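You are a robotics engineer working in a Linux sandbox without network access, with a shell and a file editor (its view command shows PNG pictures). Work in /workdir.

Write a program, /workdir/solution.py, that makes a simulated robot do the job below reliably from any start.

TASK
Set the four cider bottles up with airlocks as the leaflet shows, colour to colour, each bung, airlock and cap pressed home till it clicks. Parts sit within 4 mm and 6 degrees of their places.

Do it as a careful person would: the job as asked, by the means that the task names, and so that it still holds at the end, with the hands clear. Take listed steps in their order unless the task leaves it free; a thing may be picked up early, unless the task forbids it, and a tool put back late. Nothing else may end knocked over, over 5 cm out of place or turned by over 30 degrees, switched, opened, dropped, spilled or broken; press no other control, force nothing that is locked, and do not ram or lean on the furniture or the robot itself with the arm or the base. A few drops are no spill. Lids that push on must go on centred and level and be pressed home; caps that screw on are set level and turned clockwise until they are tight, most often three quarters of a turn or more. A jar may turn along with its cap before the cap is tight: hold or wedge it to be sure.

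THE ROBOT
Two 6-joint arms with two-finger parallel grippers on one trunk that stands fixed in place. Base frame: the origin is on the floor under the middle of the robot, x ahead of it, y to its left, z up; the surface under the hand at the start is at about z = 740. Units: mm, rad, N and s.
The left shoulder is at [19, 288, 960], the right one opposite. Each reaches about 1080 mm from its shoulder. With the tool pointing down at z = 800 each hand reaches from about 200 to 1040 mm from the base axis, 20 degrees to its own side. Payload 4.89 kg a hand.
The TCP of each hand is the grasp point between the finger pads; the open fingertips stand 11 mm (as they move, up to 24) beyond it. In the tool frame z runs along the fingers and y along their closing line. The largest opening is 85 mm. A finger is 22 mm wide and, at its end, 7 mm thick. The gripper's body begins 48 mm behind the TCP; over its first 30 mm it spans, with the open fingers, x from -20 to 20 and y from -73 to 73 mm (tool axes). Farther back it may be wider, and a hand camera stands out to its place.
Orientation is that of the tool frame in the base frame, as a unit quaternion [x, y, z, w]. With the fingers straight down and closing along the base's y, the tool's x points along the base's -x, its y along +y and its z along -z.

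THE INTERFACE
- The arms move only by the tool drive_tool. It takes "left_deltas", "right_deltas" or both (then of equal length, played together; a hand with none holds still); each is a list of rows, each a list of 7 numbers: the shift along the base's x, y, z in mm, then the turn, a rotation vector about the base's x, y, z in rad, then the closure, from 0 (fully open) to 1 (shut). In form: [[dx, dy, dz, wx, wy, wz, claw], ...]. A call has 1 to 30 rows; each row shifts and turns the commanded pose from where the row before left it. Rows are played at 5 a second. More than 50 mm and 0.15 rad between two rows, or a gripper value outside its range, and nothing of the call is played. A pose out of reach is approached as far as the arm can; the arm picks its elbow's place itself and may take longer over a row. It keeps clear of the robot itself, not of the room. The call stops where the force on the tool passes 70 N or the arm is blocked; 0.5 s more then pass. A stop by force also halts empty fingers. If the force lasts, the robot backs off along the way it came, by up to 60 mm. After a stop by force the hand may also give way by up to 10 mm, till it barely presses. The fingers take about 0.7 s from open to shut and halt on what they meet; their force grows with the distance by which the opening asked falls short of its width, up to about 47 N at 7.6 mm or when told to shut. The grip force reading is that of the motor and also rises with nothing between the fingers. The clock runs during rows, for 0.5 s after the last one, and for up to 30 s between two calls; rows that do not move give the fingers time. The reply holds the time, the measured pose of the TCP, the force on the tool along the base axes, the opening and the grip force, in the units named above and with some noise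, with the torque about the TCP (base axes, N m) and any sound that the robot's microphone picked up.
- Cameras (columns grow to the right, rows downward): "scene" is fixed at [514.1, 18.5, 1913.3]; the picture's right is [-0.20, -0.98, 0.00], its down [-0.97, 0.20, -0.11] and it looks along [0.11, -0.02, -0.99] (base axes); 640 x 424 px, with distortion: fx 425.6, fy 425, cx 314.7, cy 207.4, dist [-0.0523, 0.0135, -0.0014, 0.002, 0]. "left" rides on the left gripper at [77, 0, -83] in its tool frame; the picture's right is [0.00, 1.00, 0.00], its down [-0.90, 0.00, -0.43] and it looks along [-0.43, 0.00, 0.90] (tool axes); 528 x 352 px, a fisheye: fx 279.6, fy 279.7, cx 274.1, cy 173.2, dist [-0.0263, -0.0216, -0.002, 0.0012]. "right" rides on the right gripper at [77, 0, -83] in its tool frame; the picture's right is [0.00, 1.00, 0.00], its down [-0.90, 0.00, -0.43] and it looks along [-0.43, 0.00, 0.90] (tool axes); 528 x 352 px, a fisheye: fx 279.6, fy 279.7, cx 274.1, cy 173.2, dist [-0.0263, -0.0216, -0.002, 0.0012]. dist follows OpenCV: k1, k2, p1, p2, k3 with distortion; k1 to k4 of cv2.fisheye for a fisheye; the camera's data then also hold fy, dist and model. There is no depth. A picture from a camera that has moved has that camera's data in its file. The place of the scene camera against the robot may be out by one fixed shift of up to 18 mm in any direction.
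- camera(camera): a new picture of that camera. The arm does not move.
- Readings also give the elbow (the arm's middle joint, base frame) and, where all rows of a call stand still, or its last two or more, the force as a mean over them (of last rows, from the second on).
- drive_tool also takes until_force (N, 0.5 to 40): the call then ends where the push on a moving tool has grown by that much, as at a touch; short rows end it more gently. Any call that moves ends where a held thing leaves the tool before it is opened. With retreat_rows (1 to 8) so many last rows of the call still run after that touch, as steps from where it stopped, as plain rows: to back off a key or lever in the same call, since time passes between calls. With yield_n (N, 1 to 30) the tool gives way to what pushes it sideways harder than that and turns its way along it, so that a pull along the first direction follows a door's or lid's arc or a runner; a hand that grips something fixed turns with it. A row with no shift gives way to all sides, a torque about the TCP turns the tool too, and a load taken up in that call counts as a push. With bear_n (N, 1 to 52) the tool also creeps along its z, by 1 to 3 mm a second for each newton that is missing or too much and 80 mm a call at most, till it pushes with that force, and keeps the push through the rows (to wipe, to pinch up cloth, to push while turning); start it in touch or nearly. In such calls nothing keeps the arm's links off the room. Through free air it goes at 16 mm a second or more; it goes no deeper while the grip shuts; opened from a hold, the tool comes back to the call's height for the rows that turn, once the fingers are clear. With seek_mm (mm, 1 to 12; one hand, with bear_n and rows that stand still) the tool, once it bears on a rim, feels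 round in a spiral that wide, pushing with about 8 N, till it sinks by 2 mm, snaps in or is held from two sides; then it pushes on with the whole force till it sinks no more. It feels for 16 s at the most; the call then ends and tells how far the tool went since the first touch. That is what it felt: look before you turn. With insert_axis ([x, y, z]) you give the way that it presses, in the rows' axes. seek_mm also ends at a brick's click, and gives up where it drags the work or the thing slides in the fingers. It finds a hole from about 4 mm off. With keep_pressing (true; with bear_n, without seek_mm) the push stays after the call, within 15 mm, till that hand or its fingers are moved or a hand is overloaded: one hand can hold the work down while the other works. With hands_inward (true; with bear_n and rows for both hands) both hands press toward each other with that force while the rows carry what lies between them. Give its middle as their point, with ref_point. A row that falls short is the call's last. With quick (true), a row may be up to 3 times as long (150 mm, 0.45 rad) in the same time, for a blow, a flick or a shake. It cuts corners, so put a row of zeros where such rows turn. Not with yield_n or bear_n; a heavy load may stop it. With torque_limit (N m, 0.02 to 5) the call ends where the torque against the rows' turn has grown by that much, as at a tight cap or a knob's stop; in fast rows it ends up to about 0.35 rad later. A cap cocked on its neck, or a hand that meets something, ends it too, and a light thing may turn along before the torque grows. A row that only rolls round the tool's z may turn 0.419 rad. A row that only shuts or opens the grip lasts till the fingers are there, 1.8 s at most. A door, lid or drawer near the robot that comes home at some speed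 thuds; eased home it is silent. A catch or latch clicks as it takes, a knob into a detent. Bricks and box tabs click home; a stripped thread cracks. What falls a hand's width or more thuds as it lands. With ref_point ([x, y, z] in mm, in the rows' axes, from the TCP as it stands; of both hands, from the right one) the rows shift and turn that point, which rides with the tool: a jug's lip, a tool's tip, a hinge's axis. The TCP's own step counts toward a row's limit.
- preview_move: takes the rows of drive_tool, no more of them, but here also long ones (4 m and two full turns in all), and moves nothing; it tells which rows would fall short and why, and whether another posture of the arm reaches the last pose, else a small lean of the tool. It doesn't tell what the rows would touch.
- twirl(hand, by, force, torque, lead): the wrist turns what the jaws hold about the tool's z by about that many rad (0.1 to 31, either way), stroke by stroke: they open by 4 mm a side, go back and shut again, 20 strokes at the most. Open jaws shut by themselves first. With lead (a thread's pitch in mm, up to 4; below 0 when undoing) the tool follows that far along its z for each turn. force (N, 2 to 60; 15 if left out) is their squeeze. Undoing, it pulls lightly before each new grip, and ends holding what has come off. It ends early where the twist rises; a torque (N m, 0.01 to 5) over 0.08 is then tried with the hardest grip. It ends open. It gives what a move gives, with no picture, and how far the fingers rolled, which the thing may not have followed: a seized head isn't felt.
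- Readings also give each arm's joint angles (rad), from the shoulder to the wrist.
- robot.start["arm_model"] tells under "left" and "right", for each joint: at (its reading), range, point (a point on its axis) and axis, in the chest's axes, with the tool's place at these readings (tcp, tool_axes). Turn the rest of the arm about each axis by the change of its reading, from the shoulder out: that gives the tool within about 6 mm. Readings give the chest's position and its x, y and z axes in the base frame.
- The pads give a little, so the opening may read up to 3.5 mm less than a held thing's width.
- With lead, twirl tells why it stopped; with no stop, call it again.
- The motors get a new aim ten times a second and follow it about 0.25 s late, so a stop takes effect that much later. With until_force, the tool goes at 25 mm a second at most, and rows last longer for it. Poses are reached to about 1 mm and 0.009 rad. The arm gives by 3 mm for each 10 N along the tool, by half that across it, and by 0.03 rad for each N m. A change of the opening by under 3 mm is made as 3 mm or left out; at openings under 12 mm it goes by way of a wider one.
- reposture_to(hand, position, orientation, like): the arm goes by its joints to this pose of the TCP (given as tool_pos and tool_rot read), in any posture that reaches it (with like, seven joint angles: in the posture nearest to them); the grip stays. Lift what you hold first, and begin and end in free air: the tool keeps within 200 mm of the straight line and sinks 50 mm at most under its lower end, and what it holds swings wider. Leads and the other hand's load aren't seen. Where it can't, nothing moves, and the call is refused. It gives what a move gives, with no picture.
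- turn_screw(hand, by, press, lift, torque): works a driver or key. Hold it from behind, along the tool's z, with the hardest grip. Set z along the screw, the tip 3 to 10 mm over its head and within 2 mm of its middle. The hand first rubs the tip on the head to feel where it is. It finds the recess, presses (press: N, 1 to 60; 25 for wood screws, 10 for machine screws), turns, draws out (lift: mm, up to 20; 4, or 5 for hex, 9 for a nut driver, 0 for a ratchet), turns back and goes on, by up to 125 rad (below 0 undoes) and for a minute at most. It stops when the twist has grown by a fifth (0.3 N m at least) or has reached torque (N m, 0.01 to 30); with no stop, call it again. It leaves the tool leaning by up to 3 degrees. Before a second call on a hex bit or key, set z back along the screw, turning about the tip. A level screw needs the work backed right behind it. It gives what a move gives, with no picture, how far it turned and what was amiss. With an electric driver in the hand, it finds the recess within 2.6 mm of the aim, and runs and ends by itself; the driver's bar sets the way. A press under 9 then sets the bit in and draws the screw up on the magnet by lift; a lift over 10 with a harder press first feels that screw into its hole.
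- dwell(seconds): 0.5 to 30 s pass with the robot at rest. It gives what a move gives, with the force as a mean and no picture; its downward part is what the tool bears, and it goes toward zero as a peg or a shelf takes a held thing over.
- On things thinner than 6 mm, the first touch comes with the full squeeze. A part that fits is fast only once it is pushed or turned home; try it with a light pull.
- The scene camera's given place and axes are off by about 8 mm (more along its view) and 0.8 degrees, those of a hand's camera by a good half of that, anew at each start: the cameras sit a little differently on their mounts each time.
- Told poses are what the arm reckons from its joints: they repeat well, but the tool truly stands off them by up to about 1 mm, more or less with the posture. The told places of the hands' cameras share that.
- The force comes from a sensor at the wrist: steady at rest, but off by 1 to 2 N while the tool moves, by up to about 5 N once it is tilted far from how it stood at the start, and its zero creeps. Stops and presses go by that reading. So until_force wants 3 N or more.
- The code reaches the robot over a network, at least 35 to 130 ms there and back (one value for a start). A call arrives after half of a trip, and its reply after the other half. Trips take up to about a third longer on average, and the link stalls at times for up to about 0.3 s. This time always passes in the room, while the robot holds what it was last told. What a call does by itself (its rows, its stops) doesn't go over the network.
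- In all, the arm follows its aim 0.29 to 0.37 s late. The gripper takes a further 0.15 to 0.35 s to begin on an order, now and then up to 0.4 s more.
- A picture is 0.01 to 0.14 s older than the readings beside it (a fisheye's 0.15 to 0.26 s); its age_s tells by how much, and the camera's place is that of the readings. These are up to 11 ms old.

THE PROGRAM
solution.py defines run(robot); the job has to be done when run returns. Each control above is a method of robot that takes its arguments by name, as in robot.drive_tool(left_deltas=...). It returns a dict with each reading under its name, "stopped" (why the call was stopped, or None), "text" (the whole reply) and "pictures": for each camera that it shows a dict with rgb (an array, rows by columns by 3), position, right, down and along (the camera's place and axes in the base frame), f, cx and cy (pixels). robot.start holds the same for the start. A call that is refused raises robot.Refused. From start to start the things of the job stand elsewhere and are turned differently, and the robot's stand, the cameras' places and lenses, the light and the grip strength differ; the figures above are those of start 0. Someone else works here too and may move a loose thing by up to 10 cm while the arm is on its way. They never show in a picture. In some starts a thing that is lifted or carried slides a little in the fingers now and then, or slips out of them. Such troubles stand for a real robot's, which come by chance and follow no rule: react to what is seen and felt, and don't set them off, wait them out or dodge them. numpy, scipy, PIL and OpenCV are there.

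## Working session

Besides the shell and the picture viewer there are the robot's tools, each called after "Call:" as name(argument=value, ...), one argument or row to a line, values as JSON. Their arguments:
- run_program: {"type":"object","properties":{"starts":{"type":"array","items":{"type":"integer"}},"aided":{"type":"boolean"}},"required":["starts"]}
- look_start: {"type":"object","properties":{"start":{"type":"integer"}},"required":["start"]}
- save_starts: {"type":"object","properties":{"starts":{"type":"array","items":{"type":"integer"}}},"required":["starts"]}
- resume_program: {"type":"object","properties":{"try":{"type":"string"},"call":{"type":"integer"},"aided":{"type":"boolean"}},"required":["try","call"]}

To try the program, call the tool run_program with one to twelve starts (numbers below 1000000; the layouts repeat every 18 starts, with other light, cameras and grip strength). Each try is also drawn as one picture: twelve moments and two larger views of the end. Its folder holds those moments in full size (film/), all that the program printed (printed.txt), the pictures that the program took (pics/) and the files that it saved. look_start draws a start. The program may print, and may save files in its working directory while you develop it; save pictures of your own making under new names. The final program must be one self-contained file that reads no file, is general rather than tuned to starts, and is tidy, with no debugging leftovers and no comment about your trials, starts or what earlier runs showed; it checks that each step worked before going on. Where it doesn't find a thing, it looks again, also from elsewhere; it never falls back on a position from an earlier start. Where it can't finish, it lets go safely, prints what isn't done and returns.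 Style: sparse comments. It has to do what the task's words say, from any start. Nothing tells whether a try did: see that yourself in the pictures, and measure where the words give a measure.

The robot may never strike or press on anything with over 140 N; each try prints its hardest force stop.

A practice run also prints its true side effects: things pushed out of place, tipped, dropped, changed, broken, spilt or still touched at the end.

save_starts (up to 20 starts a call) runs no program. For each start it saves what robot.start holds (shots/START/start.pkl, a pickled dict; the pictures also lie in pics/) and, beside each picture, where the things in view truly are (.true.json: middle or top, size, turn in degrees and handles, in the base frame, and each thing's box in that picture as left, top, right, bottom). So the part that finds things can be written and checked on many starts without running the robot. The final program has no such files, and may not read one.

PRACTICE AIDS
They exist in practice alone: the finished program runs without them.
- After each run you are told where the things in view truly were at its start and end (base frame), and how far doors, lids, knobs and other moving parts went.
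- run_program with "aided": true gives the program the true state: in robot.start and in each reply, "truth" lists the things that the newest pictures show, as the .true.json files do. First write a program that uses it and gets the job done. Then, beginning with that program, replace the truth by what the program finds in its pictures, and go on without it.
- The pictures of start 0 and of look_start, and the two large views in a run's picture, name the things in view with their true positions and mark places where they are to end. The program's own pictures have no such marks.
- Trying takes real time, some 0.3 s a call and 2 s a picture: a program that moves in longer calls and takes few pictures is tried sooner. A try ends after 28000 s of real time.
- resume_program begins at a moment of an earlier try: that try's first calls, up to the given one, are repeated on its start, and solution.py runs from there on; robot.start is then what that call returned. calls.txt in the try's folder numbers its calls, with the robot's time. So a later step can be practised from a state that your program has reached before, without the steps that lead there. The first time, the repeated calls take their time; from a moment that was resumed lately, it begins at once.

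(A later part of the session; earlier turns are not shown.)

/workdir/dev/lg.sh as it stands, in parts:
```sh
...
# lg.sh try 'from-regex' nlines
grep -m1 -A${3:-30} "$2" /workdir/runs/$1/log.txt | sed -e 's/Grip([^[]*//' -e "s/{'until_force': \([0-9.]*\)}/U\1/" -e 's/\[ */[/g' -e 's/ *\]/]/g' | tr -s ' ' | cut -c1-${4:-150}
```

```bash
cd /workdir && grep -v '^   \.\|^hold\|^seat' runs/010_start1/log.txt | sed -n '21,200p' | sed -e 's/Grip([^[]*//' -e 's/\[ */[/g' -e 's/ *\]/]/g' -e 's/offset.*rel//' | tr -s ' ' | cut -c1-130 | grep -v 'sight.*share 0.[6-9]' | awk '/^TOUCH/{n++; if(n%4!=1)next} {print}' | head -70
```

```text
PLAN red bottle [829.54 392.86 805.] left [45. 190. 290.] [903.65 -171.31 817.] 5.7
TOUCH red bottle True [0.11 -0.18 0.68]
SEATED red bottle rel [0.11 -0.18 0.68] False
label red bottle 208.4 True
PLAN red bottle [902.22 -172.75 817.] right [15. 310. 310.] [903.77 -172.76 817.] 0.4
SEATED red bottle rel [-0.01 0.24 0.21] False
label red bottle 109.0 False
sight red bottle [902. -169.96 817.] moved [-0.18 0.04 -0.] [0. -0. 1.] share 0.52/29 overlap 0.33/205
label red bottle 109.9 False
label red bottle 113.2 False
sight red bottle [901.86 -169.27 817.] moved [-0.33 0.92 -0.] [0. -0. 1.] share 0.50/30 overlap 0.43/187
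label red bottle 113.1 False
sight red bottle [901.51 -169.7 817.] moved [-0.35 -0.43 0.] [0. -0. 1.] share 0.47/30 overlap 0.25/187
label red bottle 115.9 False
label red bottle 112.5 False
PLAN red bottle [901.69 -170.37 817.] right [15. 350. 350.] [902.53 -171.04 817.] 0.2
SEATED red bottle rel [-0.29 0. -0.03] False
label red bottle 110.9 False
sight red bottle [901.28 -170.54 817.] moved [0.43 -0.2 0.] [0. -0. 1.] share 0.50/30 overlap 0.23/166
label red bottle 111.8 False
label red bottle 109.6 False
label green bottle 92.0 False
label green bottle -4.0 False
label green bottle 65.0 False
PLAN green bottle [1096.23 233.15 805.] left [-45. 180. 180.] [874.33 -92.01 817.] 3.6
TROUBLE the left arm finds no clear way
search green bottle [1096.23 233.15 805.]
found green bottle [1096.63 233.34 805.] [-0. 0. 1.] 0.85 True
label green bottle 73.0 False
label green bottle 97.0 False
label green bottle -3.7 False
PLAN green bottle [1096.2 233.32 805.] left [60. 50. 0.] [874.33 -92.01 817.] 7.7
TOUCH green bottle True [0.02 0.24 24.32]
TOUCH green bottle True [0.05 0.05 24.43]
TOUCH green bottle True [-1.1 -0.05 24.82]
TOUCH green bottle True [0.77 -1.41 24.65]
TROUBLE the green bottle would not go home
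search green bottle [1096.29 233.79 805.]
found green bottle [1047.89 150.99 805.] [-0. 0. 1.] 0.87 True
label green bottle -5.0 False
label green bottle 79.0 False
label green bottle 96.0 False
PLAN green bottle [1048. 150.6 805.] left [45. 350. 350.] [868.33 -94.94 817.] 1.8
TOUCH green bottle True [2.04 0.39 18.72]
TOUCH green bottle True [0.03 1.48 19.32]
TOUCH green bottle True [-0.82 -1.14 23.68]
TROUBLE the green bottle would not go home
search green bottle [1047.53 150.86 805.]
found green bottle [1046.6 149.95 805.] [0. 0. 1.] 0.85 True
label green bottle 67.0 False
label green bottle 33.7 False
label green bottle 34.8 False
PLAN green bottle [1047.12 150.56 805.] left [-45. 180. 180.] [871.63 -93.17 817.] 4.0
sight green bottle [1046.1 150.3 805.] moved [-1.03 -0.26 -0.] [-0. 0. 1.] share 0.38/32 overlap 0.00/139
sight green bottle [1046.34 150.47 805.] moved [0.24 0.17 -0.] [-0. 0. 1.] share 0.00/0 overlap 0.00/0
TROUBLE the left arm finds no clear way
search green bottle [1047.32 150.15 805.]
found green bottle [1047.62 149.79 805.] [0. 0. 1.] 0.87 True
label green bottle 86.0 False
label green bottle 5.4 False
label green bottle 65.0 False
PLAN green bottle [1047.79 149.64 805.] left [45. 10. 10.] [871.63 -93.17 817.] 3.6
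TOUCH green bottle True [-0.68 0.33 0.7]
SEATED green bottle rel [-0.68 0.33 0.7] False
label green bottle 84.2 False
sight green bottle [874.92 -92.76 817.] moved [0.15 0.03 -0.] [-0. 0. 1.] share 0.45/29 overlap 0.12/197
label green bottle 84.5 False
label green bottle 90.1 False
sight green bottle [875.85 -92.36 817.] moved [0.61 0.16 0.] [-0. 0. 1.] share 0.37/27 overlap 0.17/128
label green bottle 90.9 False
```

```bash
cd /workdir && wc -l src/*.py && ls dev runs
```

```text
  199 src/10_shapes.py
   88 src/15_hand.py
  152 src/20_view.py
  274 src/30_find.py
  140 src/40_arm.py
  151 src/50_plan.py
  132 src/60_job.py
  266 src/70_work.py
 1402 total
dev:
base0.py
build.py
common.py
debug_head.py
exp_head.py
lg.sh
t_cal.py
t_cal2.py
t_col.py
t_crop.py
t_det.py
t_dim.py
t_plan.py
t_sc.py

runs:
002_start1
003_start0
004_start0
004_start1
004_start12
004_start14
004_start16
004_start3
004_start5
004_start9
005_start0
006_start0
007_start0
008_start0
009_start0
009_start3
010_start0
010_start1
010_start12
010_start3
```

```bash
cd /workdir && cat src/00*.py src/10_shapes.py src/15_hand.py src/20_view.py
```

```text
"""Sets four cider bottles up in their stand with bung, airlock, float and dust cap."""
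from contextlib import suppress
from dataclasses import dataclass, field, replace
from functools import cached_property
from itertools import combinations, product

import cv2
import numpy as np
from numpy.linalg import norm
from scipy.optimize import least_squares, linear_sum_assignment
from scipy.spatial.transform import Rotation

TABLE = 740.0
UP = np.array([0.0, 0.0, 1.0])
COLOURS = ("red", "green", "yellow", "blue")
KINDS = ("bottle", "bung", "airlock", "float", "cap")
CLICKING = ("bung", "airlock", "cap")

# Outlines of the turned parts about their middles: radius, height, look of the face that ends there.
PAINT, PLAIN, ANY, NAME = 1, 0, -1, -2
OUTLINE = {
    "bottle": [(0, -65, ANY), (33.2, -64.99, PLAIN), (33.2, -26, PLAIN), (33.2, 9, PAINT), (33, 17, PLAIN),
               (28, 30, ANY), (16.5, 41, ANY), (16.5, 64.99, ANY), (0, 65, ANY)],
    "bung": [(5, -13, ANY), (10.2, -12.99, PAINT), (12.3, 1, PAINT), (17.5, 1.01, PAINT), (17.5, 12.99, PAINT),
             (5.3, 13, PAINT), (5, -13, ANY)],
    "airlock": [(0, -39, ANY), (3.5, -38.99, PAINT), (4.6, -37, PAINT), (4.7, -17, PAINT), (8, -16.99, PAINT),
                (8, -14, PAINT), (17, -10, PAINT), (17, -5, PAINT), (17, 33, PLAIN), (17, 38.99, PAINT),
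                (14.7, 39, PAINT), (14.7, 33, PAINT), (14.7, -5, ANY), (0, -4.99, ANY)],
    "float": [(0, -18, ANY), (10.5, -17.99, ANY), (10.5, 17.99, ANY), (0, 18, PAINT)],
    "cap": [(0, 4, ANY), (18.3, 3.99, PAINT), (18.3, -6, PAINT), (20.5, -5.99, PAINT), (20.5, 5.99, PAINT),
            (0, 6, PAINT)],
}
OUTLINE = {kind: np.array(rows, float) for kind, rows in OUTLINE.items()}
HALF = {kind: rows[:, 1].max() for kind, rows in OUTLINE.items()}
RADIUS = {kind: rows[:, 0].max() for kind, rows in OUTLINE.items()}
# Cylinders that enclose each part: radius, from height, to height.
HULL = {"bottle": [(33.5, -65, 35), (18, 35, 65)], "bung": [(18, -13, 13)], "float": [(10.5, -18, 18)],
        "airlock": [(17, -14, 39), (5, -39, -14)], "cap": [(20.5, -6, 6)]}
# Height of each part's middle over the table once it is home.
HOME = {"bottle": 77.0, "bung": 141.0, "airlock": 171.0, "float": 190.0, "cap": 207.0}
# How far each part sinks into or over the one below it.
ENTRY = {"bottle": 24.0, "bung": 14.0, "airlock": 22.0, "float": 38.0, "cap": 10.0}
STAND_SIZE = np.array([344.0, 96.0, 36.0])
RACK_SIZE = np.array([240.0, 55.0, 30.0])
POCKETS = (-126.0, -42.0, 42.0, 126.0)
TAG_Y = -42.0
LABEL_HEIGHT = -8.8


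class Trouble(Exception):
    """A step did not work out."""


def unit(v):
    return v / (norm(v, axis=-1, keepdims=True) + 1e-12)


def turn(vector):
    return Rotation.from_rotvec(vector).as_matrix()


def turn_vector(matrix):
    return Rotation.from_matrix(matrix).as_rotvec()


def wrap(angle):
    return (angle + np.pi) % (2 * np.pi) - np.pi


def heading(angle):
    angle = np.asarray(angle, float)
    return np.stack([np.cos(angle), np.sin(angle), 0 * angle], -1)


def bearing(v):
    return np.arctan2(v[..., 1], v[..., 0])


def across(axis):
    """Two unit vectors square to the axis and to each other."""
    u = unit(np.cross(axis, UP if abs(axis[2]) < 0.9 else [0.0, 1.0, 0.0]))
    return u, np.cross(axis, u)


@dataclass(eq=False)
class Part:
    kind: str
    colour: str
    p: np.ndarray = None
    axis: np.ndarray = field(default_factory=UP.copy)
    label: np.ndarray = None
    home: bool = False
    clicked: bool = False

    def __str__(self):
        return f"{self.colour} {self.kind}"

    @property
    def size(self):
        return np.hypot(HALF[self.kind], RADIUS[self.kind])

    def cast(self, origin, rays):
        """Distance to the first face that each ray meets, and that face's look."""
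        rows = OUTLINE[self.kind]
        r0, h0 = rows[:-1, 0], rows[:-1, 1]
        dr, dh = np.diff(rows[:, 0]), np.diff(rows[:, 1])
        near = rays @ (self.p - origin)
        o = origin + near[:, None] * rays - self.p
        oh, rh = (o @ self.axis)[:, None], (rays @ self.axis)[:, None]
        m, n = r0 + dr / dh * (oh - h0), dr / dh * rh
        a, b = 1 - rh ** 2 - n ** 2, -oh * rh - m * n
        c = (o * o).sum(1)[:, None] - oh ** 2 - m ** 2
        with np.errstate(invalid="ignore", divide="ignore"):
            root = np.sqrt(b * b - a * c)
            t = np.stack([(-b - root) / a, (-b + root) / a])
            t = np.where(np.abs((oh + t * rh - h0) / dh - 0.5) <= 0.5, t, np.inf).min(0)
        depth = t.min(1)
        looks = rows[1:, 2] if self.kind != "float" or self.axis[2] > 0.7 else np.full(len(dr), PAINT)
        look = np.where(np.isfinite(depth), looks[t.argmin(1)], PLAIN)
        if self.label is not None:
            hit = o + np.where(look == PAINT, depth, 0)[:, None] * rays
            named = (hit @ self.label > 27.5) & (np.abs(hit @ self.axis - LABEL_HEIGHT) < 12)
            look[named & (look == PAINT)] = NAME
        return near + depth, look

    def distance(self, points):
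        d = points - self.p
        h = d @ self.axis
        r = np.sqrt(np.maximum((d * d).sum(-1) - h * h, 0))
        gaps = [outside(np.stack([r - radius, np.abs(h - (lo + hi) / 2) - (hi - lo) / 2], -1))
                for radius, lo, hi in HULL[self.kind]]
        return np.min(gaps, 0)

    def lines(self, eye, pitch):
        """Points on the rims and flanks that can border the paint, with their tangents."""
        rows = OUTLINE[self.kind]
        u, v = across(self.axis)
        to_eye = eye - self.p
        facing, off = np.arctan2(to_eye @ v, to_eye @ u), np.hypot(to_eye @ u, to_eye @ v)
        painted = np.append((rows[:, 2] == PAINT) | (self.kind == "float"), False)
        points, tangents = [], []
        for i, (r, h, _) in enumerate(rows):
            if r > 0 and (painted[i] or painted[i + 1]):
                count = max(8, int(2 * np.pi * r / pitch))
                t = facing + np.arange(count)[:, None] * 2 * np.pi / count
                points.append(self.p + h * self.axis + r * (np.cos(t) * u + np.sin(t) * v))
                tangents.append(np.cos(t) * v - np.sin(t) * u)
            r0, h0, _ = rows[i - 1]
            if i and painted[i] and h - h0 > 3 and off > r:
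                s = np.linspace(0, 1, int((h - h0) / pitch) + 3)[1:-1, None]
                for t in facing + np.arccos(r / off) * np.array([-1, 1]):
                    out = np.cos(t) * u + np.sin(t) * v
                    points.append(self.p + (h0 + s * (h - h0)) * self.axis + (r0 + s * (r - r0)) * out)
                    tangents.append(np.tile(unit((h - h0) * self.axis + (r - r0) * out), (len(s), 1)))
        return np.vstack(points), np.vstack(tangents)

    def shift(self, move, spin):
        self.p, self.axis = self.p + move, turn(spin) @ self.axis
        if self.label is not None:
            self.label = turn(spin) @ self.label


@dataclass(eq=False)
class Box:
    p: np.ndarray
    axes: np.ndarray
    half: np.ndarray
    colour: str = "wood"

    @property
    def size(self):
        return norm(self.half)

    def cast(self, origin, rays):
        o, d = (origin - self.p) @ self.axes, rays @ self.axes + 1e-12
        t = np.sort([(-self.half - o) / d, (self.half - o) / d], 0)
        enter, leave = t[0].max(1), t[1].min(1)
        hit = (enter < leave) & (enter > 0)
        return np.where(hit, enter, np.inf), np.where(hit, PAINT, PLAIN)

    def lines(self, eye, pitch):
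        points, tangents = [], []
        for i, a, b in product(range(3), (-1, 1), (-1, 1)):
            s = np.linspace(-1, 1, int(self.half[i] / pitch) + 3)[1:-1]
            points.append(np.roll(np.stack([s, a + 0 * s, b + 0 * s], 1), i, 1) * self.half)
            tangents.append(np.tile(self.axes[:, i], (len(s), 1)))
        return self.p + np.vstack(points) @ self.axes.T, np.vstack(tangents)

    def distance(self, points):
        return outside(np.abs((points - self.p) @ self.axes) - self.half)

    def shift(self, move, spin):
        self.p, self.axes = self.p + move, turn(spin) @ self.axes


def outside(excess):
    return norm(np.maximum(excess, 0), axis=-1) + np.minimum(excess.max(-1), 0)


@dataclass
class Pose:
    """One tool pose, or an array of them."""
    p: np.ndarray
    axes: np.ndarray

    def __getitem__(self, index):
        return Pose(self.p[index], self.axes[index])

    def moved(self, by):
        return Pose(self.p + by, self.axes)

    def backed(self, by):
        return self.moved(-by * self.axes[..., 2])

    def place(self, points):
        return self.p[..., None, :] + points @ np.swapaxes(self.axes, -1, -2)


def tool_axes(ahead, pitch, up=UP):
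    """Fingers that point against `up` and lean toward `ahead` by the pitch, with the camera behind them."""
    c, s = np.cos(pitch)[..., None], np.sin(pitch)[..., None]
    return np.stack(np.broadcast_arrays(-c * ahead - s * up, np.cross(up, ahead), s * ahead - c * up), -1)


def between(a, b, stride, laps=0):
    """Poses along the straight way from a to b. The turn is a tilt and a twist about the vertical."""
    change = b.axes @ a.axes.T
    twist = wrap(2 * np.arctan2(*Rotation.from_matrix(change).as_quat()[2:])) + 2 * np.pi * laps
    tilt = turn_vector(turn(-twist * UP) @ change)
    count = int(max(norm(b.p - a.p), 300 * np.hypot(twist, norm(tilt))) / stride) + 1
    s = np.linspace(0, 1, count + 1)[1:, None]
    return Pose(a.p + s * (b.p - a.p), turn(s * twist * UP) @ turn(s * tilt) @ a.axes)


LENS = np.array([77.0, 0.0, -83.0])
WIDE = 85.0


def closure(width):
    return float(np.interp(width, [0, 17, 25.1, 34.3, 42.4, 64.5, WIDE], [1, 0.8, 0.7, 0.6, 0.5, 0.25, 0]))


def tip_depth(width):
    """How far the fingertips stand beyond the TCP at this opening."""
    return np.sqrt(57.15 ** 2 - (width / 2 - 5.7) ** 2) - 33.2


def finger_outlines(width):
    """Corners of convex pieces that cover the fingers, in the tool frame."""
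    y, z = width / 2, tip_depth(width)
    pieces = [[(11, y, z), (11, y + 8, z), (11, y, z - 38), (11, y + 17, z - 38)],
              [(20, y + 1, z - 38), (15, y + 32, z - 44), (20, 6, -78), (15, 70, -78)]]
    return [np.array([(sx * a, sy * b, c) for a, b, c in piece for sx in (-1, 1)])
            for piece in pieces for sy in (-1, 1)] + [np.array(list(product((-24, 24), (-40, 0, 40), (-66, -90))))]


def hand_balls(width):
    """Balls (x, y, z, radius) that cover the fingers, the gripper and its camera, in the tool frame."""
    y, z = width / 2, tip_depth(width)
    half = [(x, y + out, z, 0) for x in (-11, 11) for out in (0, 7)]
    half += [(x, y + 3.7, z - back, 3.7) for x in (-7.5, 0, 7.5) for back in (4, 13, 23, 33)]
    half += [(s * x, y + out, z - back, r) for s in (-1, 1)
             for x, out, back, r in ((6, 8, 24, 6), (5, 11, 34, 8), (11, 10, 45, 10), (6, 25, 51, 12))]
    half += [(0, y / 2 + 42, z / 2 - 64, 19), (0, 57, -80, 21), (0, 24, -92, 34), (84, 10, -100, 33)]
    middle = [(0, 0, -125, 48), (0, 0, -165, 50), (52, 0, -125, 32)]
    return np.vstack([half, np.array(half) * [1, -1, 1, 1], middle])


def part_balls(part):
    """Balls that cover a part, in the base frame."""
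    u, v = across(part.axis)
    t = np.arange(10)[:, None] * np.pi / 5
    rings = [part.p + h * part.axis + (r - 4) * (np.cos(t) * u + np.sin(t) * v)
             for r, lo, hi in HULL[part.kind] for h in np.linspace(lo + 4, hi - 4, int((hi - lo) / 25) + 2)]
    return np.insert(np.vstack(rings), 3, 5, axis=1)


def clearance(centres, radii, things):
    """The least gap between each set of balls and the things, and that to the table."""
    gap = np.full(centres.shape[:-2], 100.0)
    lo, hi = centres.reshape(-1, 3).min(0), centres.reshape(-1, 3).max(0)
    for thing in things:
        if norm(thing.p - np.clip(thing.p, lo, hi)) < thing.size + 70:
            gap = np.minimum(gap, (thing.distance(centres) - radii).min(-1))
    return gap, (centres[..., 2] - radii).min(-1) - TABLE


# Hue, its tolerance (degrees), and the strengths at which a pixel starts to count and counts in full.
TINTS = {"red": (0, 13, 0.22, 0.42), "green": (128, 28, 0.15, 0.3), "yellow": (49, 11, 0.35, 0.6),
         "blue": (222, 20, 0.2, 0.38), "wood": (30, 7, 0.25, 0.4), "brown": (19, 8, 0.15, 0.28)}


def sample(image, uv):
    flat = uv.reshape(-1, uv.shape[-2], 2).astype(np.float32)
    return cv2.remap(image, flat, None, cv2.INTER_LINEAR).reshape(uv.shape[:-1] + image.shape[2:])


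def ramp(x, lo, hi):
    return np.clip((x - lo) / (hi - lo), 0, 1).astype(np.float32)


class View:
    """A picture from a hand's camera. `mount` is that camera's shared correction: shift and turn."""

    def __init__(self, picture, mount, fingers):
        self.rgb = np.asarray(picture["rgb"], np.uint8)
        self.told_eye = np.array(picture["position"], float)
        self.told_axes = Rotation.from_matrix(
            np.array([picture["right"], picture["down"], picture["along"]], float).T).as_matrix()
        self.focal = np.array([picture["f"], picture.get("fy", picture["f"])], float)
        self.centre = np.array([picture["cx"], picture["cy"]], float)
        self.lens = np.append(np.array(picture["dist"], float)[3::-1], 1)
        self.mount, self.fingers = mount, fingers
        self.maps = {}
        self.remount()

    def remount(self):
        self.eye = self.told_eye + self.told_axes @ self.mount[:3]
        self.axes = self.told_axes @ turn(self.mount[3:])

    def project(self, points):
        c = (points - self.eye) @ self.axes
        r = np.hypot(c[..., 0], c[..., 1]) + 1e-9
        angle = np.minimum(np.arctan2(r, c[..., 2]), 1.4)
        return c[..., :2] * (angle * np.polyval(self.lens, angle ** 2) / r)[..., None] * self.focal + self.centre

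    def own_rays(self, uv):
        q = (uv - self.centre) / self.focal
        bent = angle = norm(q, axis=-1, keepdims=True) + 1e-9
        for _ in range(6):
            angle = np.minimum(bent / np.polyval(self.lens, np.minimum(angle, 1.4) ** 2), 1.4)
        return np.concatenate([q * np.sin(angle) / bent, np.cos(angle)], -1)

    def rays(self, uv):
        return self.own_rays(uv) @ self.axes.T

    def on_plane(self, uv, z):
        ray = self.rays(uv)
        return self.eye + ray * (z - self.eye[2]) / np.minimum(ray[..., 2:], -1e-3)

    def open_area(self, margin):
        """Where the picture shows neither the hand nor the lens's dark corners."""
        mask = np.zeros(self.rgb.shape[:2], np.uint8)
        cv2.circle(mask, self.centre.astype(int).tolist(), int(0.95 * self.focal[0]), 1, -1)
        for outline in self.fingers:
            cv2.fillConvexPoly(mask, cv2.convexHull(self.project(outline).astype(np.int32)), 0)
        return cv2.erode(mask, np.ones((2 * margin + 1,) * 2, np.uint8), borderValue=0)

    @cached_property
    def usable(self):
        return self.open_area(1).astype(np.float32)

    def shows(self, points):
        return sample(self.usable, self.project(np.atleast_2d(points))) > 0.99

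    @cached_property
    def balanced(self):
        """The picture, scaled so that the table's grey is 1 in each channel."""
        x, y = np.meshgrid(np.arange(600, 1000, 12.0), np.arange(-520, 560, 12.0))
        spots = np.stack([x, y, 0 * x + TABLE], -1).reshape(-1, 3)
        pixels = sample(self.rgb, self.project(spots))[self.shows(spots)].astype(float)
        if len(pixels) < 40:
            pixels = self.rgb[::8, ::8].reshape(-1, 3).astype(float)
        pixels = pixels[pixels.max(1) >= 0.7 * np.median(pixels.max(1))] + 1
        tint = np.log(pixels[:, [0, 2]] / pixels[:, 1:2])
        trial = tint[::max(1, len(tint) // 150)]
        close = norm(trial[:, None] - tint, axis=-1) < 0.04
        best = np.argmax(close.sum(1) * np.exp(-(norm(trial, axis=1) / 0.35) ** 2))
        return (self.rgb / np.median(pixels[close[best]], 0)).astype(np.float32)

    @cached_property
    def hsv(self):
        return cv2.cvtColor(cv2.GaussianBlur(self.balanced, (0, 0), 0.6), cv2.COLOR_RGB2HSV)

    def strength(self, colour):
        """How strongly each pixel shows the colour."""
        if colour not in self.maps:
            hue, saturation, value = np.moveaxis(self.hsv, -1, 0)
            if colour == "white":
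                grey = np.where((saturation < 0.2) & (value > 0.45), value, 1)
                small = np.clip(grey[::4, ::4] * 100, 0, 255).astype(np.uint8)
                ground = cv2.resize(cv2.medianBlur(small, 27), value.shape[::-1]) / 100
                found = np.maximum(value / np.maximum(ground, 0.3) - 1, 0) * ramp(saturation, 0.32, 0.2)
            else:
                middle, width = TINTS[colour][:2]
                off = np.abs((hue - middle + 180) % 360 - 180)
                found = saturation * ramp(off, 1.25 * width, 0.75 * width) * ramp(value, 0.08, 0.2)
            self.maps[colour] = found.astype(np.float32)
        return self.maps[colour]

    def member(self, colour):
        key = colour, "member"
        if key not in self.maps:
            self.maps[key] = ramp(self.strength(colour), *((0.1, 0.24) if colour == "white" else TINTS[colour][2:]))
        return self.maps[key]


def calibrate(views):
    """Finds how the camera sits on the hand from features that its pictures share. Returns their places."""
    sift = cv2.SIFT_create(700, contrastThreshold=0.015, enable_precise_upscale=True)
    features = []
    for view in views:
        keys, words = sift.detectAndCompute(cv2.cvtColor(view.rgb, cv2.COLOR_RGB2GRAY), view.open_area(14))
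        features.append((view.own_rays(np.array([k.pt for k in keys])), np.sqrt(words / words.sum(1)[:, None])))
    pairs, rays = [], []
    for i, j in combinations(range(len(views)), 2):
        a, b = features[i][0] @ views[i].axes.T, features[j][0] @ views[j].axes.T
        na, nb = np.cross(views[j].eye - views[i].eye, a), np.cross(views[j].eye - views[i].eye, b)
        skew = na @ b.T / np.sqrt((na ** 2).sum(1)[:, None] + (nb ** 2).sum(1))
        unlike = np.where(np.abs(skew) > 0.055, 4, 2 - 2 * features[i][1] @ features[j][1].T)
        match, two = unlike.argmin(1), np.partition(unlike, 1, axis=1)
        good = (two[:, 0] < np.minimum(0.25, 0.64 * two[:, 1])) & (unlike.argmin(0)[match] == np.arange(len(a)))
        pairs += [(i, j)] * good.sum()
        rays += zip(features[i][0][good], features[j][0][match[good]])
    if len(pairs) < 100:
        raise Trouble("a hand's camera sees too little to be calibrated")
    axes = np.array([v.told_axes for v in views])[np.array(pairs)]
    eyes = np.array([v.told_eye for v in views])[np.array(pairs)]
    rays = np.array(rays)

    def sight_lines(mount):
        return eyes + axes @ mount[:3], np.einsum("nkij,nkj->nki", axes, rays @ turn(mount[3:]).T)

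    def misses(mount):
        eye, ray = sight_lines(mount)
        normal = np.cross((eye[:, 1] - eye[:, 0])[:, None], ray)
        return views[0].focal[0] * (normal[:, 0] * ray[:, 1]).sum(1) / np.sqrt((normal ** 2).sum((1, 2)))

    mount = views[0].mount
    for scale in (3, 1, 0.4):
        mount[:] = least_squares(misses, mount, loss="cauchy", f_scale=scale, x_scale=[1] * 3 + [0.003] * 3).x
    for view in views:
        view.remount()
    eye, ray = sight_lines(mount)
    sure = (np.abs(misses(mount)) < 0.6) & ((ray[:, 0] * ray[:, 1]).sum(1) < 0.985)
    square = np.eye(3) - ray[sure][..., None] * ray[sure][..., None, :]
    return np.linalg.solve(square.sum(1), (square @ eye[sure][..., None]).sum(1))[..., 0]

cat: 'src/00*.py': No such file or directory
```

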